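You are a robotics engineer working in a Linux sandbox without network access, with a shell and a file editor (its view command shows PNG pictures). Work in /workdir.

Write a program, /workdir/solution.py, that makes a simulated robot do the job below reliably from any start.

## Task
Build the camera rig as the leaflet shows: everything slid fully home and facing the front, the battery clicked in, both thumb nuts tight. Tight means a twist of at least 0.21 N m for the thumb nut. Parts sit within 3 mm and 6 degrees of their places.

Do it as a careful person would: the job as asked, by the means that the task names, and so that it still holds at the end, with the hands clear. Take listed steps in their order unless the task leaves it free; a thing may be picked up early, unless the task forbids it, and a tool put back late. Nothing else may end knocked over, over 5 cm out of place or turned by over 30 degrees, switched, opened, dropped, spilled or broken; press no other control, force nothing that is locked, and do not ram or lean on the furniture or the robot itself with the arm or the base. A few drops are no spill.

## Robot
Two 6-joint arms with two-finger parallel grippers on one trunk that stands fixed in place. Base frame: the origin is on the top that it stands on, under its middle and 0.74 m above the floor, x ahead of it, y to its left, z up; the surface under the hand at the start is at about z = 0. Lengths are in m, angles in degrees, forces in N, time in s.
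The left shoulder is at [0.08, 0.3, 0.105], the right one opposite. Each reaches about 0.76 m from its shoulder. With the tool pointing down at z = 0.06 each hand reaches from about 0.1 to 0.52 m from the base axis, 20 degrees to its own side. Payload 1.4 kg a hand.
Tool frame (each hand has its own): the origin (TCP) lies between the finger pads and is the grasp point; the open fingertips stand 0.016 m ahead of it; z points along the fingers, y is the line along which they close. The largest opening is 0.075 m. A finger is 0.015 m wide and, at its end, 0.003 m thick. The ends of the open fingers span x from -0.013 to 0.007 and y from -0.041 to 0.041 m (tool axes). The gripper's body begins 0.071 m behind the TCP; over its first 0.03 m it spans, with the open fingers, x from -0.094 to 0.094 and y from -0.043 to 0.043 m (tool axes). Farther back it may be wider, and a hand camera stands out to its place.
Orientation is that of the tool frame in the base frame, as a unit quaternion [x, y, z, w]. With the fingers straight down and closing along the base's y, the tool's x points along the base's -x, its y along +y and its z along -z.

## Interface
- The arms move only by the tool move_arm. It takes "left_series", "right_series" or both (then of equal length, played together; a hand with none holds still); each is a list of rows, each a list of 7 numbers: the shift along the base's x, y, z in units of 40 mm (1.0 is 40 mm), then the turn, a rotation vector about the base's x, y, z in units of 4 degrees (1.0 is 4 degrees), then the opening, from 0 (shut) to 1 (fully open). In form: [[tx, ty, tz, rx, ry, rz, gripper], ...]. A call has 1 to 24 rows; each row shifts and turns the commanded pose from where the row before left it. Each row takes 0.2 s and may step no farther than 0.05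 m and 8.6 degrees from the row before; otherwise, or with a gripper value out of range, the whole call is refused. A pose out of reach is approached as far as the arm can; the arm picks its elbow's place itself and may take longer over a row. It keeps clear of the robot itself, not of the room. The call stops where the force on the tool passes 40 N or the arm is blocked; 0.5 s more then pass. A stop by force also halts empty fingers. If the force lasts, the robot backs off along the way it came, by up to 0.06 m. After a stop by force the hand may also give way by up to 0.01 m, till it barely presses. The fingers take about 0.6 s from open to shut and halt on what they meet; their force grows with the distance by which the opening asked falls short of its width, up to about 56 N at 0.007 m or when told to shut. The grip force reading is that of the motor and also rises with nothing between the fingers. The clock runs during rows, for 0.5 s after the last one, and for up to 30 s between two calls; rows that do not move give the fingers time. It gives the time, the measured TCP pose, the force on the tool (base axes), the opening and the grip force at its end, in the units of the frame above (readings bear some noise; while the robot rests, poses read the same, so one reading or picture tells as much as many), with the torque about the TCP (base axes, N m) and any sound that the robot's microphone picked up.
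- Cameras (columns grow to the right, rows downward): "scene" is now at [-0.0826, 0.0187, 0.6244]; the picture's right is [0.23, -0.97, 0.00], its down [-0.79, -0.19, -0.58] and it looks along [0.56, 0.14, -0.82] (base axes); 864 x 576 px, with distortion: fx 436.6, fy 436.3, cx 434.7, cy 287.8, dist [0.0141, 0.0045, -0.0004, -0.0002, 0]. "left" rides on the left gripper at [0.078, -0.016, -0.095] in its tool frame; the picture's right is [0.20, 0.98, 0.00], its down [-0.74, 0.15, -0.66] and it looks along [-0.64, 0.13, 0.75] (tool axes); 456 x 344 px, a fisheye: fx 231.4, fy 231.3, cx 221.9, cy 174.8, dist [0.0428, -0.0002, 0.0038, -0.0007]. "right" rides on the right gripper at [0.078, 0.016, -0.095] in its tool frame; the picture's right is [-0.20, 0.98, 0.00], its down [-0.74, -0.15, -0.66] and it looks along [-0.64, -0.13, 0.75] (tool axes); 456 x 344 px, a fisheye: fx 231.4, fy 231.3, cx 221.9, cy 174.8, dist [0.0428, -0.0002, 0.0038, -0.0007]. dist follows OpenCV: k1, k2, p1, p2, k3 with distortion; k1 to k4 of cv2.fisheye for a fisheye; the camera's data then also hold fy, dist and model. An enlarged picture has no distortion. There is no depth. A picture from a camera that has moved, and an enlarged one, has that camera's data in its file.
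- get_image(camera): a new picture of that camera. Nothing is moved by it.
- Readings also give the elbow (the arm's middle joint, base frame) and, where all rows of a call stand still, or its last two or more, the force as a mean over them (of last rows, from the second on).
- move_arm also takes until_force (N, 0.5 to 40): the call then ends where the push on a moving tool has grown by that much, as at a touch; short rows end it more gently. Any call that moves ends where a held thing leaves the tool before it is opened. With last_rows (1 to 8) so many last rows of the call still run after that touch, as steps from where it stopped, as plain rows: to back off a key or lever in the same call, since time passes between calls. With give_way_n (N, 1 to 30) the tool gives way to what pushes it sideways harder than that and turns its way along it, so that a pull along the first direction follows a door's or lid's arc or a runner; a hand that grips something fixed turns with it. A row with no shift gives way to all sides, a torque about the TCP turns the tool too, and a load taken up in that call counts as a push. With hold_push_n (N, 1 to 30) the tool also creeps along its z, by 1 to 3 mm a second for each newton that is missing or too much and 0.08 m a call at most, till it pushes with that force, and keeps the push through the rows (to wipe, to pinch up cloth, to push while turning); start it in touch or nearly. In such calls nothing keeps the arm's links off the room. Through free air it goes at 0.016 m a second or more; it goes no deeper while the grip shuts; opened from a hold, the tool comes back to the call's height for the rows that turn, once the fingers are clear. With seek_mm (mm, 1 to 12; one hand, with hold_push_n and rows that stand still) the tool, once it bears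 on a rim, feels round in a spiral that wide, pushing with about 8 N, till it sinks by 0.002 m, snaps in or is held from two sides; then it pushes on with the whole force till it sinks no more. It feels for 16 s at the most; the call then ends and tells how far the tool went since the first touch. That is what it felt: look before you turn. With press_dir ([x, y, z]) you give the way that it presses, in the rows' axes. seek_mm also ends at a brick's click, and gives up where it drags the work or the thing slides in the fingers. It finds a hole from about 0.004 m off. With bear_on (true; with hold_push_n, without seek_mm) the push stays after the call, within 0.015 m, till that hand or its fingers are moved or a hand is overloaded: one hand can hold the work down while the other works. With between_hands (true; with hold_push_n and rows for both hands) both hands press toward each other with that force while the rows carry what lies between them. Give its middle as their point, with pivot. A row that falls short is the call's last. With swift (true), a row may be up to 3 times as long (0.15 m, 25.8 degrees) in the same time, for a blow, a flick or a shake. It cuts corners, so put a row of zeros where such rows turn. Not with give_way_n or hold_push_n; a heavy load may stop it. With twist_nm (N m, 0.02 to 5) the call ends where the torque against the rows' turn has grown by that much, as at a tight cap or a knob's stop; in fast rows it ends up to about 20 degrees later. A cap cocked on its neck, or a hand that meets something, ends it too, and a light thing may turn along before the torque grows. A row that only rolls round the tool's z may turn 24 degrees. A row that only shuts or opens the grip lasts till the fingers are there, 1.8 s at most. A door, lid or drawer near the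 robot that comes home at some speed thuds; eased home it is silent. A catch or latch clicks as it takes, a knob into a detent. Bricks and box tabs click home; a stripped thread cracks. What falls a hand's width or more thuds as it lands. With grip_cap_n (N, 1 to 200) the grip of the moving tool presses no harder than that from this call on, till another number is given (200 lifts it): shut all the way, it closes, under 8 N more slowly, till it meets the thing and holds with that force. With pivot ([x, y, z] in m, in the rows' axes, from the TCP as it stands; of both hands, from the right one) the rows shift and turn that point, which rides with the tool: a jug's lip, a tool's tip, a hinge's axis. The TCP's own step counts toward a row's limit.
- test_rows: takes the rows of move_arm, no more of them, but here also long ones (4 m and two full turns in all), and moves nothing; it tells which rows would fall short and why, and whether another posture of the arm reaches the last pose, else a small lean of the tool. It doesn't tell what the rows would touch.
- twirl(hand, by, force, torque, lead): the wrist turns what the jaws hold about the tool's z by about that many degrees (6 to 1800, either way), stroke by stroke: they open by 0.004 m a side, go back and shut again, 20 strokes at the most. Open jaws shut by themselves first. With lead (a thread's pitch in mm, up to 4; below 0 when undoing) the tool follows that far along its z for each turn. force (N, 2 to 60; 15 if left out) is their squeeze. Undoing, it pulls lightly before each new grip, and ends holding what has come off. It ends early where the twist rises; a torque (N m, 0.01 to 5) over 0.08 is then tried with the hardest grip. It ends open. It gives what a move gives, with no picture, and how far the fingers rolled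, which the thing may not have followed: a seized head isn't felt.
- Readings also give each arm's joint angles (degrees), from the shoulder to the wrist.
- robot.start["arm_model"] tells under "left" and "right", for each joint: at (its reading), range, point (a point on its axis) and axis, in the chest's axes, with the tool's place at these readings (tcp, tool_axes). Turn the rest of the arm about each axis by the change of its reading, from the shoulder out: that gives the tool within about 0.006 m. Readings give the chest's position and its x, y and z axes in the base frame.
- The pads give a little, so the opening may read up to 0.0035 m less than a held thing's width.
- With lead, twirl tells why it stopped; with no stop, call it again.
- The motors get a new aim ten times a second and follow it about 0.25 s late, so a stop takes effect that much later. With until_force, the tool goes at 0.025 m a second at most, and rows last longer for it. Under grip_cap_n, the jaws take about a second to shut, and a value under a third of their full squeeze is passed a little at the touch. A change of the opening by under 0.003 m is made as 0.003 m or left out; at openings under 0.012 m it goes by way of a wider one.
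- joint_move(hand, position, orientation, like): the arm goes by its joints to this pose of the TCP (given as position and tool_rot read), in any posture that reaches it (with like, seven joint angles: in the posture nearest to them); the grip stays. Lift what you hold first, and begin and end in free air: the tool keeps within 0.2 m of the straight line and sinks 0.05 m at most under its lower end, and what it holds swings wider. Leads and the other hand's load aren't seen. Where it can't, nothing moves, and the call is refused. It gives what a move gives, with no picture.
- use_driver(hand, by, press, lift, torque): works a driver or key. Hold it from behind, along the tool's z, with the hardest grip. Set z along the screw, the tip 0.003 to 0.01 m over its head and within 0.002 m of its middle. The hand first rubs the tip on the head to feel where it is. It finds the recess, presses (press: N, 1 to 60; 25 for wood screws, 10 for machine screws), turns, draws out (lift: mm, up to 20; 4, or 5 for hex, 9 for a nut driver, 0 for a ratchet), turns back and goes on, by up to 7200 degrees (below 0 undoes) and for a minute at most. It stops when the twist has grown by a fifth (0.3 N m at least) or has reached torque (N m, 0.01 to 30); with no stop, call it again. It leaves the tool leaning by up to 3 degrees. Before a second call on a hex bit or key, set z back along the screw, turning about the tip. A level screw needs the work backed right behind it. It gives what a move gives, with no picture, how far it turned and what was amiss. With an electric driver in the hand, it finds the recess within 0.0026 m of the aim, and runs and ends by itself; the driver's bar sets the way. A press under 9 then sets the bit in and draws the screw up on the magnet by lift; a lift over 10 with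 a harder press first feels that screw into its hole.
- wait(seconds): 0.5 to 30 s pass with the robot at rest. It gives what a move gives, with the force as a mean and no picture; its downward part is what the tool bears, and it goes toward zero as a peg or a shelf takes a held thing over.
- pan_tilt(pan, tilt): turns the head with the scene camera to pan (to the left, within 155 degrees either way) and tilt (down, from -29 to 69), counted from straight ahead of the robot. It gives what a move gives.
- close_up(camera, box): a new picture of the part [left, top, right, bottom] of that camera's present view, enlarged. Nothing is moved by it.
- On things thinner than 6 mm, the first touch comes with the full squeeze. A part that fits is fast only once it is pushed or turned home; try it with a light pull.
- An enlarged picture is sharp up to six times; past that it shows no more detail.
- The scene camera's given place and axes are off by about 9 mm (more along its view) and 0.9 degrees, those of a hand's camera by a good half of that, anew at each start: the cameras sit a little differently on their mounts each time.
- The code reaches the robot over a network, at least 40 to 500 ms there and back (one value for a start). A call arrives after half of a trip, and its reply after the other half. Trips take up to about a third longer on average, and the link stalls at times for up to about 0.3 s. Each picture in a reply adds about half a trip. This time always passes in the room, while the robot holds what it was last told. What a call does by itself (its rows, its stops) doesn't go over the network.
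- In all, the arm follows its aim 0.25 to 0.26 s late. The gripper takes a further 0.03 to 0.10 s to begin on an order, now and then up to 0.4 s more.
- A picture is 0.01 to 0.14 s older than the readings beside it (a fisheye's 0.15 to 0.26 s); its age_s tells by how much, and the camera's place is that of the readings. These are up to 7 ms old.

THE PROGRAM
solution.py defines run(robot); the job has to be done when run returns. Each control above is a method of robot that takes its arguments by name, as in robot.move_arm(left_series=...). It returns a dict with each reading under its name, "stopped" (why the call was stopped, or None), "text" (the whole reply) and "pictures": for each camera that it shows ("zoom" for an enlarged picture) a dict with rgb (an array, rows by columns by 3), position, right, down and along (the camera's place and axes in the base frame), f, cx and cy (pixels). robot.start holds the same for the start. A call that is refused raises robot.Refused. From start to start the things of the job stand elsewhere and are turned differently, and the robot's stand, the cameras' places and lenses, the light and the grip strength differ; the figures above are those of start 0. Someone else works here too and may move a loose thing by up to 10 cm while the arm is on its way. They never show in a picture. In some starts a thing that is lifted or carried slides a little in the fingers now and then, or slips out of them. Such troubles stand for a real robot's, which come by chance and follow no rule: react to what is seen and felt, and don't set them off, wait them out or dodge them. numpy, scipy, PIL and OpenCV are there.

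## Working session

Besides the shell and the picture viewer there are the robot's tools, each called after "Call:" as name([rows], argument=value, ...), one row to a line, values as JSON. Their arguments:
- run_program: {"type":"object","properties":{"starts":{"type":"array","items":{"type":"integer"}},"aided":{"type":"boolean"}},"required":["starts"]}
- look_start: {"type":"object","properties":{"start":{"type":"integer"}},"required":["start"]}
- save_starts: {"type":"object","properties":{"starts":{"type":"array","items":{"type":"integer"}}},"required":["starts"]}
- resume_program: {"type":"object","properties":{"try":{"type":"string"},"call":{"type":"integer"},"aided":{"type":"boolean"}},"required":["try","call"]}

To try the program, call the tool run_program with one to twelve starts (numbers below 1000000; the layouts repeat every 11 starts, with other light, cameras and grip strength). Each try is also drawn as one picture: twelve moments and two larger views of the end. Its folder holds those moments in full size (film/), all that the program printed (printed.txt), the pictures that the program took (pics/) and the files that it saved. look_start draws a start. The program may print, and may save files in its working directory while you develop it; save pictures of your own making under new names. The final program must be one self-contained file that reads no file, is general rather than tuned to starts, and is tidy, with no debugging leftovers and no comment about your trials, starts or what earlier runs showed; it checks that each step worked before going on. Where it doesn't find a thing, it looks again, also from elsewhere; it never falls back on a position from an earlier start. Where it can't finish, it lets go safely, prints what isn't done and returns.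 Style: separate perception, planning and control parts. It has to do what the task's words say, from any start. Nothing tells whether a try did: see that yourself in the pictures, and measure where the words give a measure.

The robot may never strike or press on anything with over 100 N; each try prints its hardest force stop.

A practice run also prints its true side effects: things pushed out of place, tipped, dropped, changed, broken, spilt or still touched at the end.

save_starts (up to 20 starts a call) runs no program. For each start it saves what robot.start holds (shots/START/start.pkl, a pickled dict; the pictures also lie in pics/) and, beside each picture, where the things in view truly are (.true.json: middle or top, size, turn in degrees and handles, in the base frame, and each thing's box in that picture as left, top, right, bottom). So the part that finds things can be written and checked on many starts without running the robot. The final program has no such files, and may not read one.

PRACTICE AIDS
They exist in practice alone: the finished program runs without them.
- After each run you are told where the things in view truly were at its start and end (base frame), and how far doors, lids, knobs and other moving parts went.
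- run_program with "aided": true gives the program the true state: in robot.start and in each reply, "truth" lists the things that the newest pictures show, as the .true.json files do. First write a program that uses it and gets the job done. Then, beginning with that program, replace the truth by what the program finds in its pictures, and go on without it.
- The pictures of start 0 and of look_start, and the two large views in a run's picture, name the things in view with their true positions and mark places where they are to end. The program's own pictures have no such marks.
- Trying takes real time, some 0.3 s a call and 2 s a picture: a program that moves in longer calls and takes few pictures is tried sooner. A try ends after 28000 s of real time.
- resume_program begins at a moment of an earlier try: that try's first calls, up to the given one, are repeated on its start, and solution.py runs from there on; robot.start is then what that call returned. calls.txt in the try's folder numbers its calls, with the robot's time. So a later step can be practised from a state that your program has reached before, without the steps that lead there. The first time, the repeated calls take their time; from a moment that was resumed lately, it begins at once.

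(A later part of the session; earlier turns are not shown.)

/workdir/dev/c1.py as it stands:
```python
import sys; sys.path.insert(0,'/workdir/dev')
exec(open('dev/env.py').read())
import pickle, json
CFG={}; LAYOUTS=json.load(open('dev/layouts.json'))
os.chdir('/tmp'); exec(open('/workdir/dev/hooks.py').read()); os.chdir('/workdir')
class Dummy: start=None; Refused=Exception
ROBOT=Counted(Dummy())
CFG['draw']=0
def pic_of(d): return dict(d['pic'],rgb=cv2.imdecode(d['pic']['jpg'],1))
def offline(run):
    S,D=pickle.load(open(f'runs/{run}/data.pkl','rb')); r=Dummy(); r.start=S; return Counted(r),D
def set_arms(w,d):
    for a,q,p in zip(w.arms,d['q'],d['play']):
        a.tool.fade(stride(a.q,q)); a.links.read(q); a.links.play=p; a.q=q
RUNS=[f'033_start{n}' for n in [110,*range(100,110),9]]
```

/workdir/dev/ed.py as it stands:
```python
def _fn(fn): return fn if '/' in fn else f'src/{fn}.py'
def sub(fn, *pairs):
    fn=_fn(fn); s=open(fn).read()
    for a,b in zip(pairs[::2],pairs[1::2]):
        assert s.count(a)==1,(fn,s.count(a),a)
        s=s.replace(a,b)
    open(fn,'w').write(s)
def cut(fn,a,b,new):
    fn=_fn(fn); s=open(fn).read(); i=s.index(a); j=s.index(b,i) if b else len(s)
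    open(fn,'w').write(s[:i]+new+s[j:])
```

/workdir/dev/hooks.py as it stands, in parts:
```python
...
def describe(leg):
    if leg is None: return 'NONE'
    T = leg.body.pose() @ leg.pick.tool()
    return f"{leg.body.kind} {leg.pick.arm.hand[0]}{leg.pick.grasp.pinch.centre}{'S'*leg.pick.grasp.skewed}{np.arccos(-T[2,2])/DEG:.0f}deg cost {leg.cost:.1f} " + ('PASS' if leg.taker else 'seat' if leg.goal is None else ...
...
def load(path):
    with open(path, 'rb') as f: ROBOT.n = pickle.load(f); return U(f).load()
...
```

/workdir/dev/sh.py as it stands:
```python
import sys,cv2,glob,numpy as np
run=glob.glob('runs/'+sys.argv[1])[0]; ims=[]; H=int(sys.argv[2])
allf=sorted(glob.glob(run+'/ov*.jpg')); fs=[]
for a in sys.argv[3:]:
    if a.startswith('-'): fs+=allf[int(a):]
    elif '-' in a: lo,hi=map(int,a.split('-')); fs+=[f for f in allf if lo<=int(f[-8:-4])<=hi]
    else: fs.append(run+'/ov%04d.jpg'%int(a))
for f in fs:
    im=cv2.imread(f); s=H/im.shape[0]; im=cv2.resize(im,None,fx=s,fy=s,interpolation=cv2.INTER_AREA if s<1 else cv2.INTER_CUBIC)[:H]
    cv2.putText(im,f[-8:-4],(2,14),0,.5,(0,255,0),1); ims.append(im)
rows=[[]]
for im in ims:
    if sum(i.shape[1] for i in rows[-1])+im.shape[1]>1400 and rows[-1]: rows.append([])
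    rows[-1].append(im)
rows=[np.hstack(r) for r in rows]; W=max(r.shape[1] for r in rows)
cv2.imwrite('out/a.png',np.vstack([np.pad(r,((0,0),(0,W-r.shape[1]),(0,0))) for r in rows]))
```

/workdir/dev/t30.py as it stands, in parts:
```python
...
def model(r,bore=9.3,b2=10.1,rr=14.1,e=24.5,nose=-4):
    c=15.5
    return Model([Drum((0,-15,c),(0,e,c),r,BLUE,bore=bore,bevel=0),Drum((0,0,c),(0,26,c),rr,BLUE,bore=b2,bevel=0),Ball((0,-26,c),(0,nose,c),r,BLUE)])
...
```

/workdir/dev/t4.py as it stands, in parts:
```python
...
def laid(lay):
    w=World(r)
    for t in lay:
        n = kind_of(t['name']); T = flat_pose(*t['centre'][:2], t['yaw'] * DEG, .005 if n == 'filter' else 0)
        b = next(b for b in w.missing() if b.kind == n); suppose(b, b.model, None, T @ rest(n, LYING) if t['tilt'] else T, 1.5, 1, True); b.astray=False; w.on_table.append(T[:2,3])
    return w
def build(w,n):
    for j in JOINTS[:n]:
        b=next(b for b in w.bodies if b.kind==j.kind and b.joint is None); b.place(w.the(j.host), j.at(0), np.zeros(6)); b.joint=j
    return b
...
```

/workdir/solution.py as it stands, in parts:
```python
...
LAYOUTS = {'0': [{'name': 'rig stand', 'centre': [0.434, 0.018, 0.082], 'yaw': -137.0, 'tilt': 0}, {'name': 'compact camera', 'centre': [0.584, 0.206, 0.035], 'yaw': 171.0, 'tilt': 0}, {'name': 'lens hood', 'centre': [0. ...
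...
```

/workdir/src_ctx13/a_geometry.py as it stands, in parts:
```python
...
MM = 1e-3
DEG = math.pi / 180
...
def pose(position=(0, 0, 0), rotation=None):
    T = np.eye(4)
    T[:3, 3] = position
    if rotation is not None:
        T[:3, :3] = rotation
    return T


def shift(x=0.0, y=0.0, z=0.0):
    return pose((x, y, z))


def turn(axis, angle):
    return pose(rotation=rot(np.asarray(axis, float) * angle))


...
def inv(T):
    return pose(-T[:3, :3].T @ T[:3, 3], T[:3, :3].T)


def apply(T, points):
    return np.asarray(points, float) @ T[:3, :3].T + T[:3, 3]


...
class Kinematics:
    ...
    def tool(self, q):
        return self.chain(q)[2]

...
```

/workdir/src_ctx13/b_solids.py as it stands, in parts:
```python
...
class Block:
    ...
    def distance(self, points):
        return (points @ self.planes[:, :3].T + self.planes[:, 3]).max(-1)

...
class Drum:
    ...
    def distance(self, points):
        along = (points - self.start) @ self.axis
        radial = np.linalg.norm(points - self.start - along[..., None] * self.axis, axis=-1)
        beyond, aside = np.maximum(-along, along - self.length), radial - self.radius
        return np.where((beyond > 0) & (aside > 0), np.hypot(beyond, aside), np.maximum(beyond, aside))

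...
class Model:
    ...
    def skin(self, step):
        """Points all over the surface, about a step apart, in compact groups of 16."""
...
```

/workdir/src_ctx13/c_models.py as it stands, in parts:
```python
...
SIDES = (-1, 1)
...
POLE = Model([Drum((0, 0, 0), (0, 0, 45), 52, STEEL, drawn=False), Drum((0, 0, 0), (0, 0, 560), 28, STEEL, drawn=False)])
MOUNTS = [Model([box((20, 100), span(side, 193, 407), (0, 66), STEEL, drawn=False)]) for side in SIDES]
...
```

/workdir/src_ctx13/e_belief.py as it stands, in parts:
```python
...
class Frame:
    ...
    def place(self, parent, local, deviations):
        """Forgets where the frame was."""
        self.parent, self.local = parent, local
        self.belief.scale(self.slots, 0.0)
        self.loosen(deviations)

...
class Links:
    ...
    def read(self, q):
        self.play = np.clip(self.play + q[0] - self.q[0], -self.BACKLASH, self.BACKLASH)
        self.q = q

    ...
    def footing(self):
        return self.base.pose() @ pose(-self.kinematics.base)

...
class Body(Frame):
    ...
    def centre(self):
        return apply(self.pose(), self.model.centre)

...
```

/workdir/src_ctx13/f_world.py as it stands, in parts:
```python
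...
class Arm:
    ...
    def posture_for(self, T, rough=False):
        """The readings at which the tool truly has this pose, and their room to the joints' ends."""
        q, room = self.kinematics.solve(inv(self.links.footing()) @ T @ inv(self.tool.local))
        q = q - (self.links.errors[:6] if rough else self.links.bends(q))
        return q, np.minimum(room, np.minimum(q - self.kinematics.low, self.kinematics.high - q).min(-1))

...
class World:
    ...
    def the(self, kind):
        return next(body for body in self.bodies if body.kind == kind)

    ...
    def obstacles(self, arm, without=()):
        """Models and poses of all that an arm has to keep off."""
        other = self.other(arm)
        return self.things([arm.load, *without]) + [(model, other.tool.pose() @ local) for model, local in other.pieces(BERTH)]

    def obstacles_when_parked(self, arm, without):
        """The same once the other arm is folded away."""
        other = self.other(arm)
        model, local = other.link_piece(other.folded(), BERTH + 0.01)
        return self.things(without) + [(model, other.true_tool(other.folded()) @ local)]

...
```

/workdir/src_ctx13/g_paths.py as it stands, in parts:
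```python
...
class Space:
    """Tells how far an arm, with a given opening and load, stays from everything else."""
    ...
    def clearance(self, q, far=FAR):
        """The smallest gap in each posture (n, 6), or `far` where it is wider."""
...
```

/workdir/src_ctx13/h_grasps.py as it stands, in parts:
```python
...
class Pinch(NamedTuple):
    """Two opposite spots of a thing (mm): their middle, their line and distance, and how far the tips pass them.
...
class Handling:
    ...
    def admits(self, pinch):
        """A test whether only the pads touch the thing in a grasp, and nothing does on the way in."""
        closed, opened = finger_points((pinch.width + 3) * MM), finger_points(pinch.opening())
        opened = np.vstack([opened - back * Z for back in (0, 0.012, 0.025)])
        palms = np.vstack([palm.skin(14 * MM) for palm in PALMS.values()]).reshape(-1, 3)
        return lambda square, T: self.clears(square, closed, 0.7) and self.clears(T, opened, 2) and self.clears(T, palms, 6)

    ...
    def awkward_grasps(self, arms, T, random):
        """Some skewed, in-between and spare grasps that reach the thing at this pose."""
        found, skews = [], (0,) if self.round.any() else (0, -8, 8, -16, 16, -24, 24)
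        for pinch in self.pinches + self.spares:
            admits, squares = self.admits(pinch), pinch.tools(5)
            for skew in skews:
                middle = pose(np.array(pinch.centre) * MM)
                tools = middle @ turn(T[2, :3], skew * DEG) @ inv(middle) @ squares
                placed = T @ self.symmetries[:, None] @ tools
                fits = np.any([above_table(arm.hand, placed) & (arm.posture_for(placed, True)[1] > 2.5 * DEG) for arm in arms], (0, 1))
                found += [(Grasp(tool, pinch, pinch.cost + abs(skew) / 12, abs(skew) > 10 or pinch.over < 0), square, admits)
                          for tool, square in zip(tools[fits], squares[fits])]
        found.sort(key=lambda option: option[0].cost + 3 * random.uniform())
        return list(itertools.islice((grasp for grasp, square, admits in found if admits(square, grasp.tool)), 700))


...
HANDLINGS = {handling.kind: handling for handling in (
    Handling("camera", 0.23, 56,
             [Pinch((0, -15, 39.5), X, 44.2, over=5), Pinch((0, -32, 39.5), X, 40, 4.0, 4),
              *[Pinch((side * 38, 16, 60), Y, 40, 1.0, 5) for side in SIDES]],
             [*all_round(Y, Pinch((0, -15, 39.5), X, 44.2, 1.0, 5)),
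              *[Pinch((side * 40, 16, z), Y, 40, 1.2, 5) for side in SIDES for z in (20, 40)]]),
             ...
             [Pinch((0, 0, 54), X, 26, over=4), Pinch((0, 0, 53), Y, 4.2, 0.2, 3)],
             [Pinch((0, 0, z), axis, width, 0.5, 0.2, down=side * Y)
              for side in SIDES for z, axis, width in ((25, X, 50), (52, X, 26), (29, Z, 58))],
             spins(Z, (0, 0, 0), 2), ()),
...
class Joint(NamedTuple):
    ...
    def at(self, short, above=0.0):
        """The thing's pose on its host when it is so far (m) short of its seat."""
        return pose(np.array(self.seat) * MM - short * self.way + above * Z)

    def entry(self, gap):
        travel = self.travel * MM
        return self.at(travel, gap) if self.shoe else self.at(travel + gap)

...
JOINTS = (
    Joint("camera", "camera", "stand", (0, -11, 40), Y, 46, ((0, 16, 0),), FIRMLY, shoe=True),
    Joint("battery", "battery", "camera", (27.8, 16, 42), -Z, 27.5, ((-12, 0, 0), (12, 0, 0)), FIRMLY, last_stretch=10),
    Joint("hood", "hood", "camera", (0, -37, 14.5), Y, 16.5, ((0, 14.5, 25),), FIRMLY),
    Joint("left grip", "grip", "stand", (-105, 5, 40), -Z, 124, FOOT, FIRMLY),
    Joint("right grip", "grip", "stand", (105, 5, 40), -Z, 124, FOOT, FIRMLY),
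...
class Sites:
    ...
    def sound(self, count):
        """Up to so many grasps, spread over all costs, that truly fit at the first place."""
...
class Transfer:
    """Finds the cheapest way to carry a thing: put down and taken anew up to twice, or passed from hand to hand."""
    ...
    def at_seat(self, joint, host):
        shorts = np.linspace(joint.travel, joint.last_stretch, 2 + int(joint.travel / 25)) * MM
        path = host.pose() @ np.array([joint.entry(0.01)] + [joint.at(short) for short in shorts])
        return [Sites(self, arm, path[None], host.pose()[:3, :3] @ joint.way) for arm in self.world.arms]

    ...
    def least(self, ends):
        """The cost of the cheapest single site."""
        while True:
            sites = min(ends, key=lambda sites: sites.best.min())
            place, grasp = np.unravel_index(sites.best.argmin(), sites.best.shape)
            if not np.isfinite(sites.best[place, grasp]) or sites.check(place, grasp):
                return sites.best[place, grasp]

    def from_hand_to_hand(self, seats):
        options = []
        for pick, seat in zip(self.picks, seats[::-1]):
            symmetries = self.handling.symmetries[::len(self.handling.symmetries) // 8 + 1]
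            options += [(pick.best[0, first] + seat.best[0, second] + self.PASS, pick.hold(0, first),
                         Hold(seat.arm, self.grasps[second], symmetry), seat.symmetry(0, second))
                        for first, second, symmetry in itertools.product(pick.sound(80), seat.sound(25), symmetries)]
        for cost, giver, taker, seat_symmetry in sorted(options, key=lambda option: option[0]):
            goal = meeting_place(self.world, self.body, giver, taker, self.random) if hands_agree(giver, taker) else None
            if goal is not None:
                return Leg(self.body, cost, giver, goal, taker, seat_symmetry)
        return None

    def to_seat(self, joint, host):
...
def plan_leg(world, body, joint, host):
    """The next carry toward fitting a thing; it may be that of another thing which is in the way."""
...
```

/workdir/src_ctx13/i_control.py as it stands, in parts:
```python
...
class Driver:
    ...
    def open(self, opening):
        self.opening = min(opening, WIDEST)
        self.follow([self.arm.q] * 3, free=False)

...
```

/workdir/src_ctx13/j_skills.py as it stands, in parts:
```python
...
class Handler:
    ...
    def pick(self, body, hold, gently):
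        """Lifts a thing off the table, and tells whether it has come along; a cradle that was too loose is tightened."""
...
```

```bash
cd /workdir && sed -n '/===== filter/,$p' runs/078_start132/log.txt | cut -c1-170 | head -70; grep -h "plan_leg filter" runs/0[4-7]*_start{100,122,1,12,23,111,133}/log.txt 2>/dev/null | sort | uniq -c | head -20
```

```text
845 ===== filter cpu 105 15:34:00
845   plan_leg filter l(0, 0, 54)39deg cost 1.3 seat
847      see l filter 0.48 185mm [-0.3 -1.1 0.3 -0.2 -0.2 -0.8]  BAD
848      see l filter 0.72 206mm [-1.2 2.9 0.7 -0.2 -0.3 -2.1] WIDE
848      see l holder 0.95 444mm [-0.3 -0.9 0.4 -0.5 -0.1 0.1] 
848      see l stand 0.88 1362mm [0.0 1.2 -1.6 -0.4 -0.5 -0.0] 
848   overlook True
850      see l filter 0.92 191mm [0.5 -0.2 0.2 -0.0 -0.3 0.2] 
852      see l filter 1.02 189mm [-0.1 -1.0 -0.1 -0.1 -0.2 -0.1] 
853   reach [0.1 0.6 -0.8 0.1 0.2 -0.4]
854   seize 25.4/26 25.5
856      see l filter 0.99 236mm [-0.2 -2.5 -0.6 -2.1 -0.4 -0.9] 
858      see l filter 0.89 242mm [-0.7 -2.7 -0.9 -2.8 0.2 -0.9] 
858      see s filter 0.76 114mm [0.0 5.1 0.1 -0.5 0.0 -0.2] WIDE
858   check_load [-2.6 0.2 4.3 -0.8 3.3 -0.5]
858 TROUBLE the filter has moved too far in the fingers
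858 ===== filter cpu 108 15:34:14
860      see l filter 0.89 255mm [-0.2 2.3 1.9 1.0 0.3 -0.9] 
862      see l filter 0.94 249mm [0.2 5.0 -0.1 0.3 -0.0 -0.6] WIDE
862      see s filter 1.03 117mm [-0.2 -4.0 0.4 -0.3 -0.0 -1.0] 
862 TROUBLE the filter has moved too far in the fingers
862 ===== filter cpu 110 15:34:19
864      see l filter 0.95 250mm [-0.4 0.5 0.2 -0.4 0.5 0.0] 
866      see l filter 0.91 255mm [0.1 0.6 -0.1 0.1 0.2 -0.2] 
866      see s filter 1.08 112mm [-0.1 -1.2 0.1 -0.6 0.0 -0.4] 
866 TROUBLE the filter has moved too far in the fingers
866 ===== filter cpu 112 15:34:25
868      see l filter 0.99 247mm [-0.4 0.4 0.1 -0.2 0.5 0.2] 
870      see l filter 0.94 248mm [0.0 0.4 -0.0 0.1 0.2 -0.1] 
870      see s filter 1.12 115mm [-0.0 -0.8 -0.0 -0.7 -0.0 -0.2] 
870 TROUBLE the filter has moved too far in the fingers
870 ===== filter cpu 114 15:34:30
872      see l filter 0.96 246mm [-0.3 0.3 0.1 -0.2 0.3 0.1] 
874      see l filter 0.95 249mm [-0.0 0.3 0.0 0.1 0.1 -0.0] 
874      see s filter 1.11 115mm [-0.0 -0.6 0.0 -0.5 -0.0 -0.1] 
874 TROUBLE the filter has moved too far in the fingers
874 ===== filter cpu 115 15:34:36
876      see l filter 0.99 246mm [-0.4 0.2 0.1 -0.1 0.4 0.1] 
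878      see l filter 0.91 243mm [0.0 0.2 0.0 0.1 0.1 -0.1] 
878      see s filter 1.12 115mm [0.0 -0.4 -0.0 -0.4 0.0 -0.1] 
878 TROUBLE the filter has moved too far in the fingers
878 ===== filter cpu 117 15:34:41
880      see l filter 0.98 246mm [-0.4 0.2 0.1 -0.1 0.3 0.1] 
882      see l filter 0.94 245mm [0.0 0.2 0.0 0.1 -0.0 -0.1] 
882      see s filter 1.12 115mm [-0.0 -0.4 0.0 -0.3 -0.0 -0.1] 
882 TROUBLE a pose is out of the left arm's reach
882 ===== filter cpu 119 15:34:46
884      see l filter 1.00 246mm [-0.4 0.2 0.1 -0.1 0.3 0.1] 
884 TROUBLE a pose is out of the left arm's reach
886      see l filter 0.98 246mm [-0.3 0.1 0.1 -0.1 0.3 0.1] 
888      see l filter 0.91 251mm [0.1 0.1 0.0 0.0 -0.0 -0.1] 
888      see s filter 1.13 117mm [0.0 -0.4 -0.0 -0.3 0.0 -0.1] 
890      see l filter 0.97 246mm [-0.3 0.1 0.1 -0.0 0.3 0.2] 
892      see l filter 0.90 245mm [0.1 0.1 -0.1 0.1 0.0 0.1] 
892      see s filter 0.62 116mm [0.1 1.5 0.1 0.7 -0.0 0.3] 
892   check_load [1.1 0.4 1.3 -1.5 3.1 -1.5]
893      see s filter 0.62 125mm [-0.0 0.8 0.1 0.7 -0.0 0.1] 
900      see l filter 0.85 196mm [-0.9 0.7 1.3 0.1 0.4 3.0] 
902 FINISHED ['camera', 'battery', 'hood', 'left grip', 'right grip', 'top bar', 'left nut', 'right nut', 'light', 'microphone'] cpu 123 15:35:10
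      1 1032   plan_leg filter r(0, 0, 52)25deg cost 5.5 PASS
      1 1047   plan_leg filter r(0, 0, 52)40deg cost 5.7 PASS
      1 1059   plan_leg filter r(0, 0, 25)25deg cost 5.9 PASS
      1 1071   plan_leg filter r(0, 0, 52)30deg cost 6.0 PASS
      1 1086   plan_leg filter r(0, 0, 25)30deg cost 5.7 PASS
      1 1101   plan_leg filter r(0, 0, 54)50deg cost 5.7 PASS
      1 1141   plan_leg filter r(0, 0, 52)25deg cost 5.7 PASS
      1 1153   plan_leg filter r(0, 0, 52)25deg cost 5.9 PASS
```

```bash
cd /workdir && python3 dev/sh.py '078_start132' 330 847 848 850 852 856 857 858 859 860 861 862 && echo ok
```

```text
[ WARN:0@0.018] global loadsave.cpp:275 findDecoder imread_('runs/078_start132/ov0857.jpg'): can't open/read file: check file path/integrity
Traceback (most recent call last):
  File "/workdir/dev/sh.py", line 9, in <module>
    im=cv2.imread(f); s=H/im.shape[0]; im=cv2.resize(im,None,fx=s,fy=s,interpolation=cv2.INTER_AREA if s<1 else cv2.INTER_CUBIC)[:H]
                          ^^^^^^^^
AttributeError: 'NoneType' object has no attribute 'shape'
```

```bash
cd /workdir && ls runs/078_start132/ov08[4-6]*; python3 dev/sh.py '078_start132' 400 848 850 852 856 858 860 862
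```

```text
runs/078_start132/ov0841.jpg
runs/078_start132/ov0844.jpg
runs/078_start132/ov0845.jpg
runs/078_start132/ov0847.jpg
runs/078_start132/ov0848.jpg
runs/078_start132/ov0850.jpg
runs/078_start132/ov0852.jpg
runs/078_start132/ov0856.jpg
runs/078_start132/ov0858.jpg
runs/078_start132/ov0860.jpg
runs/078_start132/ov0862.jpg
runs/078_start132/ov0864.jpg
runs/078_start132/ov0866.jpg
runs/078_start132/ov0868.jpg
```

View /workdir/out/a.png

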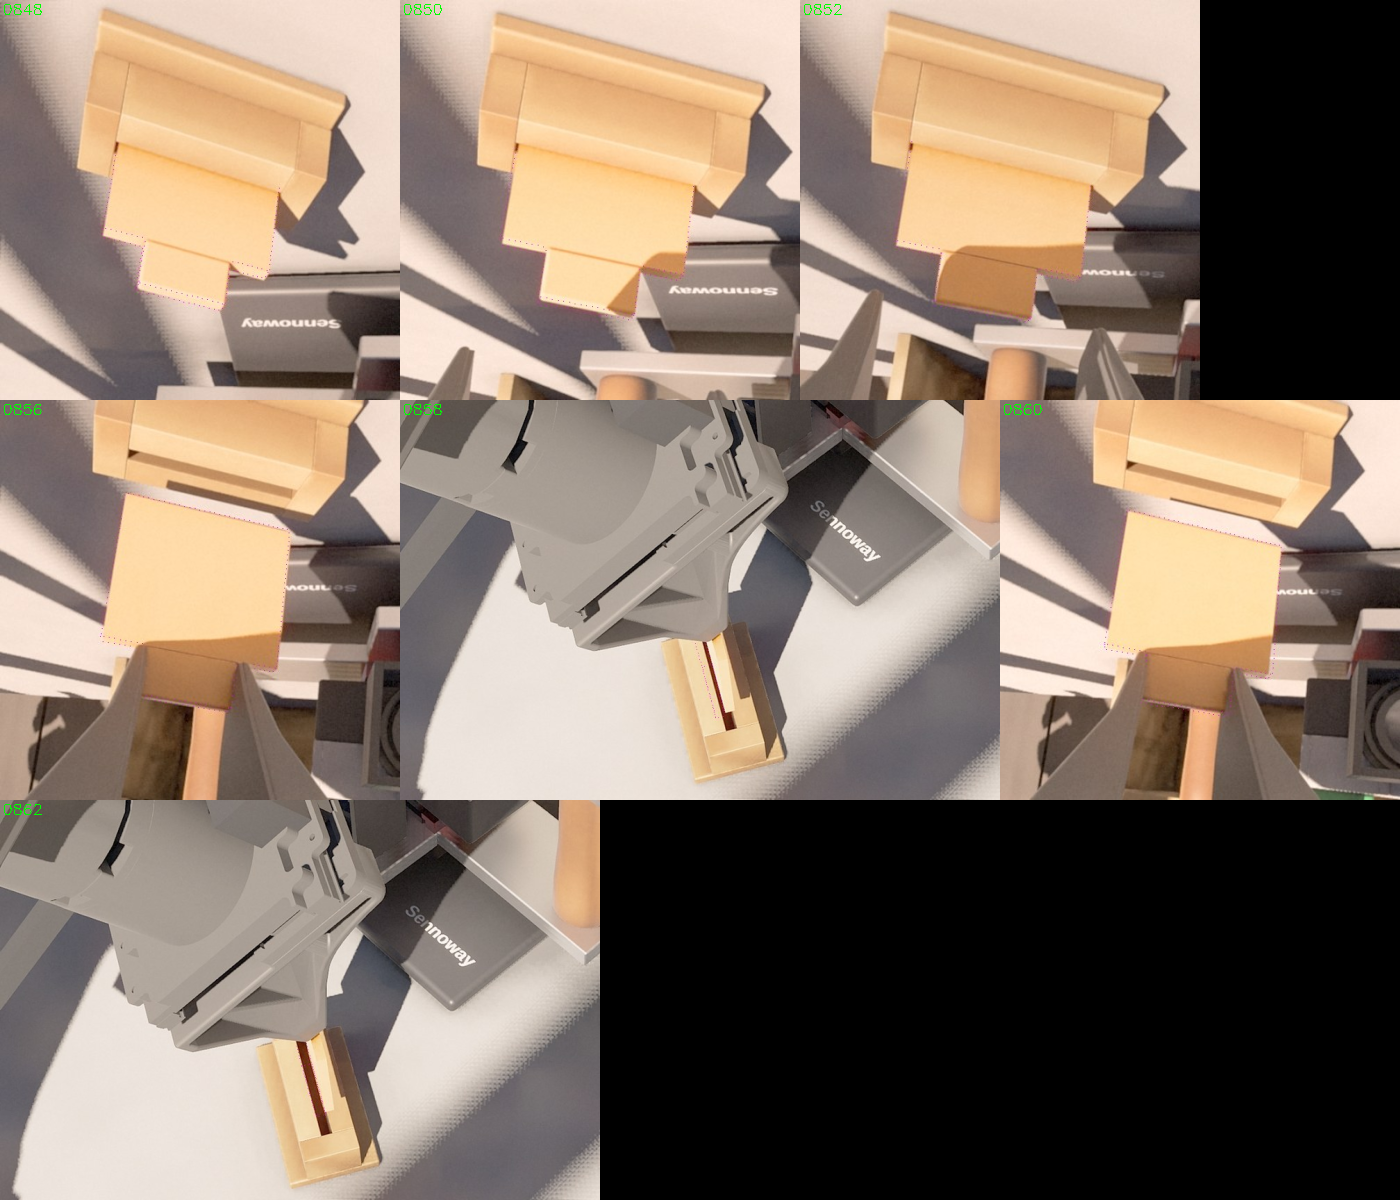

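```bash
cd /workdir && cat > /tmp/t1.py <<'E'
exec(open('dev/c1.py').read())
job=load('/workdir/runs/078_start132/state_microphone.pkl'); w=job.world
j=JOINTS[10]; b=w.the('filter'); host=w.the('light')
leg=plan_leg(w,b,j,host); print(describe(leg))
arm=leg.pick.arm
tools=host.pose()@np.array([j.entry(6*MM), j.at(0)])@leg.seat_symmetry@leg.pick.grasp.tool
q,room=arm.posture_for(tools); print(q/DEG, room/DEG); print(arm.kinematics.low/DEG, arm.kinematics.high/DEG)
sp=Space(arm,w.obstacles(arm,[b]),w.wall,0.0254); print(sp.clearance(q)/MM)
for ax in (X,Y,Z):
  for a in (-6,-3,3,6):
    q,room=arm.posture_for(tools@turn(ax,a*DEG)); print(ax,a,q[0]/DEG, room/DEG, sp.clearance(q)/MM)
job=load('/workdir/runs/078_start133/state_microphone.pkl'); w=job.world
b=w.the('filter'); host=w.the('light')
t=Transfer(w,b); print('picks',[ (s.arm.hand, np.isfinite(s.best).sum(), t.least([s])) for s in t.picks]); seats=t.at_seat(j,host); print('seats',[ (s.arm.hand, np.isfinite(s.best).sum(), t.least([s])) for s in seats])
print(describe(t.to_seat(j,host)))
print([(o.kind,o.centre().round(2)) for o in w.bodies], w.arms[0].kinematics.base, w.arms[0].links.footing()[:3,3])
E
python3 /tmp/t1.py
```

```text
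filter l(0, 0, 54)39deg cost 1.3 seat
[[-29.23  27.66  38.67  71.42 -11.99  15.56]
 [-29.28  19.42  62.71  55.62 -11.96  15.52]] [ 9.87 19.49]
[-173.  -88.   17.  -88.  -88. -118.] [148. 118. 175.  88.  88. 118.]
[50.  7.]
[1. 0. 0.] -6 [-31.71  24.74  43.8   67.54  -4.54  13.41] [11.93 20.68] [50.    5.81]
[1. 0. 0.] -3 [-30.46  26.06  41.44  69.35  -8.29  14.46] [10.98 20.12] [50.    6.39]
[1. 0. 0.] 3 [-28.03  29.61  35.32  73.85 -15.64  16.72] [ 8.54 18.8 ] [50.    6.39]
[1. 0. 0.] 6 [-26.88  32.06  31.06  76.82 -19.24  17.95] [ 6.83 18.03] [50.    5.81]
[0. 1. 0.] -6 [-28.47  17.99  56.77  57.1  -13.91  14.79] [17.12 24.16] [50.   7.6]
[0. 1. 0.] -3 [-28.85  22.27  48.81  63.74 -12.95  15.2 ] [13.93 21.92] [50.    7.28]
[0. 1. 0.] 3 [-29.6   37.94  18.62  84.11 -11.03  15.85] [-0.29 16.78] [50.    6.77]
[0. 1. 0.] 6 [-29.97  40.75  13.99  88.85 -10.07  16.09] [-5.   13.63] [43.62  7.19]
[0. 0. 1.] -6 [-28.61  28.15  37.93  71.77 -12.35  10.06] [ 9.58 19.33] [50.    6.38]
[0. 0. 1.] -3 [-28.92  27.93  38.25  71.62 -12.17  12.81] [ 9.7 19.4] [50.    6.48]
[0. 0. 1.] 3 [-29.54  27.34  39.19  71.17 -11.81  18.31] [10.08 19.61] [50.    6.49]
[0. 0. 1.] 6 [-29.84  26.98  39.8   70.88 -11.64  21.06] [10.33 19.75] [50.    6.38]
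picks [('left', np.int64(8), np.float32(1.2183481)), ('right', np.int64(26), np.float32(0.1640788))]
seats [('left', np.int64(12), np.float32(0.6491576)), ('right', np.int64(16), np.float32(2.396263))]
NONE
[('stand', array([0.43, 0.11, 0.08])), ('easel', array([0.66, 0.1 , 0.2 ])), ('holder', array([ 0.48, -0.12,  0.01])), ('filter', array([ 0.48, -0.12,  0.03])), ('camera', array([0.42, 0.11, 0.08])), ('battery', array([0.44, 0.08, 0.1 ])), ('hood', array([0.39, 0.11, 0.08])), ('grip', array([0.44, 0.21, 0.09])), ('grip', array([0.44, 0.  , 0.09])), ('bar', array([0.43, 0.11, 0.14])), ('nut', array([0.44, 0.21, 0.16])), ('nut', array([0.44, 0.  , 0.15])), ('light', array([0.44, 0.15, 0.18])), ('microphone', array([0.43, 0.06, 0.17])), ('windshield', array([ 0.26, -0.21,  0.02]))] [0.06 0.3  0.  ] [-0.01 -0.    0.  ]
```

```bash
cd /workdir && cat dev/t40.py dev/t4.py; grep -n -i "filter\|holder" src/c_models.py; grep -n "FINGERS\s*=" -B8 -A10 src/c_models.py
```

```text
# planner coverage: tumbled and moved parts.  usage: t40.py kinds n_samples mode
exec(open('/workdir/dev/t4.py').read().split("if __name__")[0])
kinds=sys.argv[1].split(','); N=int(sys.argv[2]); mode=sys.argv[3] if len(sys.argv)>3 else 'tumble'
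rng=np.random.default_rng(int(sys.argv[4]) if len(sys.argv)>4 else 0)
def scene(kind, R, move):
    for _ in range(200):
        k=rng.choice(list(LAYOUTS)); w=laid(LAYOUTS[k])
        n=rng.choice([i for i,j in enumerate(JOINTS) if j.kind==kind]); j=JOINTS[n]
        if n: build(w,n)
        b=rng.choice([b for b in w.bodies if b.kind==kind and b.joint is None]); c=b.centre()
        a=rng.uniform(0,7); d=(move+0.06*(kind=='filter'))*np.sqrt(rng.uniform())*np.array([np.cos(a),np.sin(a)])
        T=flat_pose(*(c[:2]+d),rng.uniform(0,7))@rest(kind,R) if R is not None else shift(*d)@pose(c)@turn(Z,rng.uniform(-.5,.5))@pose(-c)@b.pose()
        pts=apply(T,b.model.skin(7*MM).reshape(-1,3))
        if min(o.model.distance(apply(inv(o.pose()),pts)).min() for o in w.bodies if o is not b)<3*MM: continue
        if min(m.distance(pts).min() for m in MOUNTS+[POLE])<3*MM: continue
        b.place(None,T,np.zeros(6)); b.tumbled=R is not None
        return k,w,b,j
def simulate(w,b,j):
    out=[]
    for _ in range(7):
        leg=plan_leg(w,b,j,w.the(j.host)); out.append(describe(leg))
        if leg is None or leg.seat_symmetry is not None: break
        leg.body.place(None,leg.goal,np.zeros(6))
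    return out
for kind in kinds:
    for i,R in enumerate(resting_turns(kind) if mode=='tumble' else [None]):
        for s in range(N):
            k,w,b,j=scene(kind,R,0.04 if mode=='tumble' else 0.1); c=b.centre(); t0=time.time()
            reach=min(np.linalg.norm((c-a.kinematics.base)[:2]) for a in w.arms)
            out=simulate(w,b,j)
            if out[-1]=='NONE':
                t=Transfer(w,b,awkward=True); near=sorted((float(round(o.model.distance(apply(inv(o.pose()),b.centre()[None]))[0],3)),o.kind) for o in w.bodies if o is not b)[:2]
                print('   ',j.name,b.centre(), round(yaw_of(b.pose())/DEG), near, len(t.grasps), [int(np.isfinite(p.best).sum()) for p in t.picks], t.least(t.picks), t.least(t.at_seat(j,w.the(j.host))),flush=True)
            if mode=='tumble' or out[-1]=='NONE' or len(out)>2: print(kind,i,None if R is None else (-R[2]).round(1),'L',k,f'r{reach:.2f}',' | '.join(o.replace(kind+' ','') for o in out),f'{time.time()-t0:.0f}s',flush=True)
exec(open('/workdir/dev/c1.py').read())
import time
r,D=offline(RUNS[0])
def laid(lay):
    w=World(r)
    for t in lay:
        n = kind_of(t['name']); T = flat_pose(*t['centre'][:2], t['yaw'] * DEG, .005 if n == 'filter' else 0)
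        b = next(b for b in w.missing() if b.kind == n); suppose(b, b.model, None, T @ rest(n, LYING) if t['tilt'] else T, 1.5, 1, True); b.astray=False; w.on_table.append(T[:2,3])
    return w
def build(w,n):
    for j in JOINTS[:n]:
        b=next(b for b in w.bodies if b.kind==j.kind and b.joint is None); b.place(w.the(j.host), j.at(0), np.zeros(6)); b.joint=j
    return b
if __name__=='__main__' and len(sys.argv)>1:
  for k,lay in LAYOUTS.items():
    for n in (7,8):
        w=laid(lay); b=build(w,n); j=JOINTS[n-1]; axis=w.the('stand').pose()@j.at(7*MM)
        t0=time.time(); p=plan_stroke(w,b,axis)
        if p is None: print(k,n,None); continue
        arm,g,angles=p
        T=np.array([axis@turn(Z,a)@g.tool for a in angles[[0,len(angles)//2,-1]]])
        q,room=arm.posture_for(T); rb=arm.posture_for(T@shift(z=-.03))[1]
        print(k,n,arm.hand,'r %.2f'%np.linalg.norm((axis[:3,3]-arm.kinematics.base)[:2]),'lean',round(np.arccos(-g.tool[2,2])/DEG),'arc',round(np.ptp(angles)/DEG),(q/DEG).round().astype(int).tolist(),(rb/DEG).round(),f'{time.time()-t0:.1f}s')
64:    holder = [box(36, 20, (0, 4.2), PINE, 0.7)]
66:        holder += [box(36, span(side, 2.6, 12), (4.2, 22), PINE, 0.7), box(span(side, 26, 36), 2.6, (4.2, 22), PINE, 0.7)]
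79:        stand=stand, bar=bar, camera=camera, hood=hood, light=light, microphone=microphone, holder=holder,
81:        filled_holder=holder + [box(25, 2.1, (5, 49), ORANGE), box(13, 2.1, (49, 63), ORANGE, 0.7)],
85:        filter=[box(25, 2.1, (0, 44), ORANGE), box(13, 2.1, (44, 58), ORANGE, 0.7)],
106-    y = -17 if hand == "left" else 17
107-    return Model([box((-96, 7), 43, (-91, -62), STEEL, drawn=False), box((-96, -70), 16, (-116, -88), STEEL, drawn=False),
108-                  Drum((-44, 0, -88), (-44, 0, -196), 30, STEEL, drawn=False),
109-                  Drum((-20, y / 2, -120), (80, y, -108), 7, STEEL, drawn=False),
110-                  Drum((85, y - 15, -106), (85, y + 15, -106), 17, STEEL, drawn=False)])
111-
112-
113-MODELS = make_models()
114:FINGERS = [make_finger(side) for side in SIDES]
115-PALMS = {hand: make_palm(hand) for hand in HANDS}
116-POLE = Model([Drum((0, 0, 0), (0, 0, 45), 52, STEEL, drawn=False), Drum((0, 0, 0), (0, 0, 560), 28, STEEL, drawn=False)])
117-MOUNTS = [Model([box((20, 100), span(side, 193, 407), (0, 66), STEEL, drawn=False)]) for side in SIDES]
118-KEEP_OUT = MOUNTS + [Model([Drum((0, 0, 0), (0, 0, 50), 57, STEEL, drawn=False), Drum((0, 0, 0), (0, 0, 560), 36, STEEL, drawn=False)])]
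```

```bash
cd /workdir && cat > /tmp/t1.py <<'E'
exec(open('dev/c1.py').read())
j=JOINTS[10]
job=load('/workdir/runs/078_start133/state_microphone.pkl'); w=job.world
b=w.the('filter'); host=w.the('light'); H=HANDLINGS['filter']
for pinch in H.pinches:
  adm=H.admits(pinch)
  for arm in w.arms:
    sp=Space(arm,w.obstacles_when_parked(arm,[b]),w.wall,pinch.width*MM+0.012)
    print(pinch.centre,arm.hand)
    for a in range(0,360,5):
      for side in SIDES:
        T=pinch.tool(a,side)
        if T[2,2]>0.3: continue
        out=[]
        for S in H.symmetries:
            q,room=arm.posture_for(np.array([b.pose()@S@T, shift(z=.03)@b.pose()@S@T])); out.append((room.min()/DEG, sp.clearance(q).min()/MM))
        for S in H.symmetries:
            q,room=arm.posture_for(host.pose()@np.array([j.entry(.01),j.at(0)])@S@T); out.append((room.min()/DEG, sp.clearance(q).min()/MM))
        out=np.array(out)
        p=out[:2][out[:2,0].argmax()]; s=out[2:][out[2:,0].argmax()]
        if min(p[0],s[0])>-14 and side==1: print('  ',a,side,'lean %.0f'%(np.arccos(-T[2,2])/DEG), adm(T,T),'pick',p.round(0),'seat',s.round(0))
E
python3 /tmp/t1.py; sed -n '/def solve/,/def nearest/p' src/a_geometry.py
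```

```text
(0, 0, 54) left
(0, 0, 54) right
   0 1 lean 90 True pick [ -0. -47.] seat [21.  8.]
   5 1 lean 85 True pick [ 12. -36.] seat [21.  7.]
   10 1 lean 80 True pick [ 25. -25.] seat [16.  7.]
   15 1 lean 75 True pick [ 31. -13.] seat [9. 7.]
   20 1 lean 70 True pick [35. -1.] seat [-4.  7.]
   25 1 lean 65 False pick [39. 12.] seat [-13.   7.]
   355 1 lean 95 True pick [-13. -57.] seat [21.  7.]
(0, 0, 53) left
(0, 0, 53) right
   25 1 lean 65 True pick [ -9. -40.] seat [6. 6.]
   30 1 lean 60 True pick [ -5. -27.] seat [-7.  6.]
    def solve(self, T):
        """Joint angles for tool poses (..., 4, 4), and how far (radians) they stay inside their ranges."""
        x, z = T[..., :3, 0], T[..., :3, 2]
        centre = T[..., :3, 3] - self.TOOL[0] * x - self.TOOL[2] * z - self.base
        swing = np.arctan2(centre[..., 1], centre[..., 0])
        out = np.stack([np.cos(swing), np.sin(swing), 0 * swing], -1)
        side = np.stack([-np.sin(swing), np.cos(swing), 0 * swing], -1)
        yaw = np.arcsin(np.clip((z * side).sum(-1), -1, 1))
        hand = (np.arctan2((z * out).sum(-1), z[..., 2]) + math.pi / 4) % (2 * math.pi) - math.pi / 4
        ahead = np.sin(hand)[..., None] * out + np.cos(hand)[..., None] * Z
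        over = np.cross(ahead, side)
        roll = np.arctan2((x * np.cross(over, z)).sum(-1), -(x * over).sum(-1))
        wrist = centre - self.WRIST * ahead
        r, h = (wrist * out).sum(-1) - self.SHOULDER_OUT, wrist[..., 2] - self.SHOULDER_HEIGHT
        fore, crank = math.hypot(*self.FORE), math.atan2(self.FORE[1], self.FORE[0])
        cosine = (r * r + h * h - self.UPPER ** 2 - fore ** 2) / (2 * self.UPPER * fore)
        bend = np.arccos(np.clip(cosine, -1, 1))
        shoulder = np.arctan2(r, h) - np.arctan2(fore * np.sin(bend), self.UPPER + fore * np.cos(bend))
        elbow = bend + crank
        q = np.stack([swing, shoulder, elbow, wrap(hand - shoulder - elbow), yaw, roll], -1)
        room = np.minimum(q - self.low, self.high - q).min(-1)
        return q, np.minimum(room, np.where(cosine < 1, bend / 2.5, 1 - cosine))

    def nearest(self, T, q):
```

```bash
cd /workdir && python3 - <<'E'
exec(open('dev/ed.py').read())
sub('h_grasps','''             [Pinch((0, 0, z), axis, width, 0.5, 0.2, down=side * Y)
              for side in SIDES for z, axis, width in ((25, X, 50), (52, X, 26), (29, Z, 58))],''',
'''             [Pinch((0, 0, 33), X, 50, 0.6, 4), *[Pinch((side * 18, 0, 33), Y, 4.2, 0.5, 4) for side in SIDES],
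              *[Pinch((0, 0, z), axis, width, 0.5, 0.2, down=side * Y)
                for side in SIDES for z, axis, width in ((25, X, 50), (52, X, 26), (29, Z, 58))]],''',
'''        for pinch in self.pinches + self.spares:
            admits''','''        for pinch in self.pinches + [spare for spare in self.spares if spare.down is None or abs(T[2, :3] @ spare.down) > 0.9]:
            admits''',
'''itertools.product(pick.sound(80), seat.sound(25), symmetries)]''','''itertools.product(pick.sound(80), seat.sound(25), symmetries)
                        if self.grasps[second].pinch.down is None]''')
E
cat > dev/t41.py <<'E'
# filter in its holder, moved; bases displaced
exec(open('/workdir/dev/t4.py').read().split("if __name__")[0])
rng=np.random.default_rng(int(sys.argv[2])); N=int(sys.argv[1]); move=float(sys.argv[3])
for k,lay in LAYOUTS.items():
  outs=[]
  for s in range(N):
    while True:
        w=laid(lay); build(w,10); j=JOINTS[10]
        for a in w.arms: a.links.base.local=shift(*rng.uniform(-.015,.015,2))@a.links.base.local
        h,b=w.the('holder'),w.the('filter'); c=h.centre(); a=rng.uniform(0,7); d=move*np.sqrt(rng.uniform())*np.array([np.cos(a),np.sin(a)])
        M=shift(*d)@pose(c)@turn(Z,rng.uniform(-5,5)*move)@pose(-c)
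        pts=apply(M@h.pose(),h.model.skin(7*MM).reshape(-1,3))
        if min(o.model.distance(apply(inv(o.pose()),pts)).min() for o in w.bodies if o not in (b,h))>10*MM and min(m.distance(pts).min() for m in MOUNTS+[POLE])>10*MM: break
    for o in (h,b): o.place(None,M@o.pose(),np.zeros(6))
    leg=plan_leg(w,b,j,w.the(j.host)); outs.append(describe(leg).replace('filter ','')+(f' -> {leg.taker.grasp.pinch.centre}' if leg and leg.taker else ''))
  print(k,' | '.join(outs),flush=True)
E
time python3 dev/t41.py 3 0 0
```

```text
0 l(0, 0, 54)40deg cost 1.1 seat | l(0, 0, 54)40deg cost 1.2 seat | l(0, 0, 54)40deg cost 1.1 seat
1 r(0, 0, 33)55deg cost 7.0 PASS -> (0, 0, 54) | r(0, 0, 33)55deg cost 7.0 PASS -> (0, 0, 54) | r(0, 0, 33)55deg cost 7.0 PASS -> (0, 0, 54)
2 l(0, 0, 54)50deg cost 1.4 seat | l(0, 0, 54)50deg cost 1.4 seat | l(0, 0, 54)50deg cost 1.4 seat
3 l(0, 0, 54)40deg cost 1.4 seat | l(0, 0, 54)40deg cost 1.8 seat | r(0, 0, 53)60deg cost 2.4 seat
4 l(0, 0, 54)40deg cost 1.1 seat | l(0, 0, 54)40deg cost 1.1 seat | l(0, 0, 54)40deg cost 1.0 seat
5 l(0, 0, 54)40deg cost 0.9 seat | l(0, 0, 54)40deg cost 0.9 seat | l(0, 0, 54)40deg cost 0.9 seat
6 l(0, 0, 54)40deg cost 0.9 seat | l(0, 0, 54)40deg cost 0.9 seat | l(0, 0, 54)40deg cost 0.9 seat
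7 l(0, 0, 54)50deg cost 3.3 seat | NONE | NONE
8 r(0, 0, 54)40deg cost 0.9 seat | r(0, 0, 54)40deg cost 0.9 seat | r(0, 0, 54)40deg cost 0.9 seat
9 l(0, 0, 54)40deg cost 0.9 seat | l(0, 0, 54)40deg cost 0.9 seat | l(0, 0, 54)40deg cost 0.9 seat
10 l(0, 0, 54)40deg cost 1.1 seat | l(0, 0, 54)40deg cost 1.1 seat | l(0, 0, 54)40deg cost 0.9 seat
real	0m33.836s
user	0m33.587s
sys	0m0.216s
```

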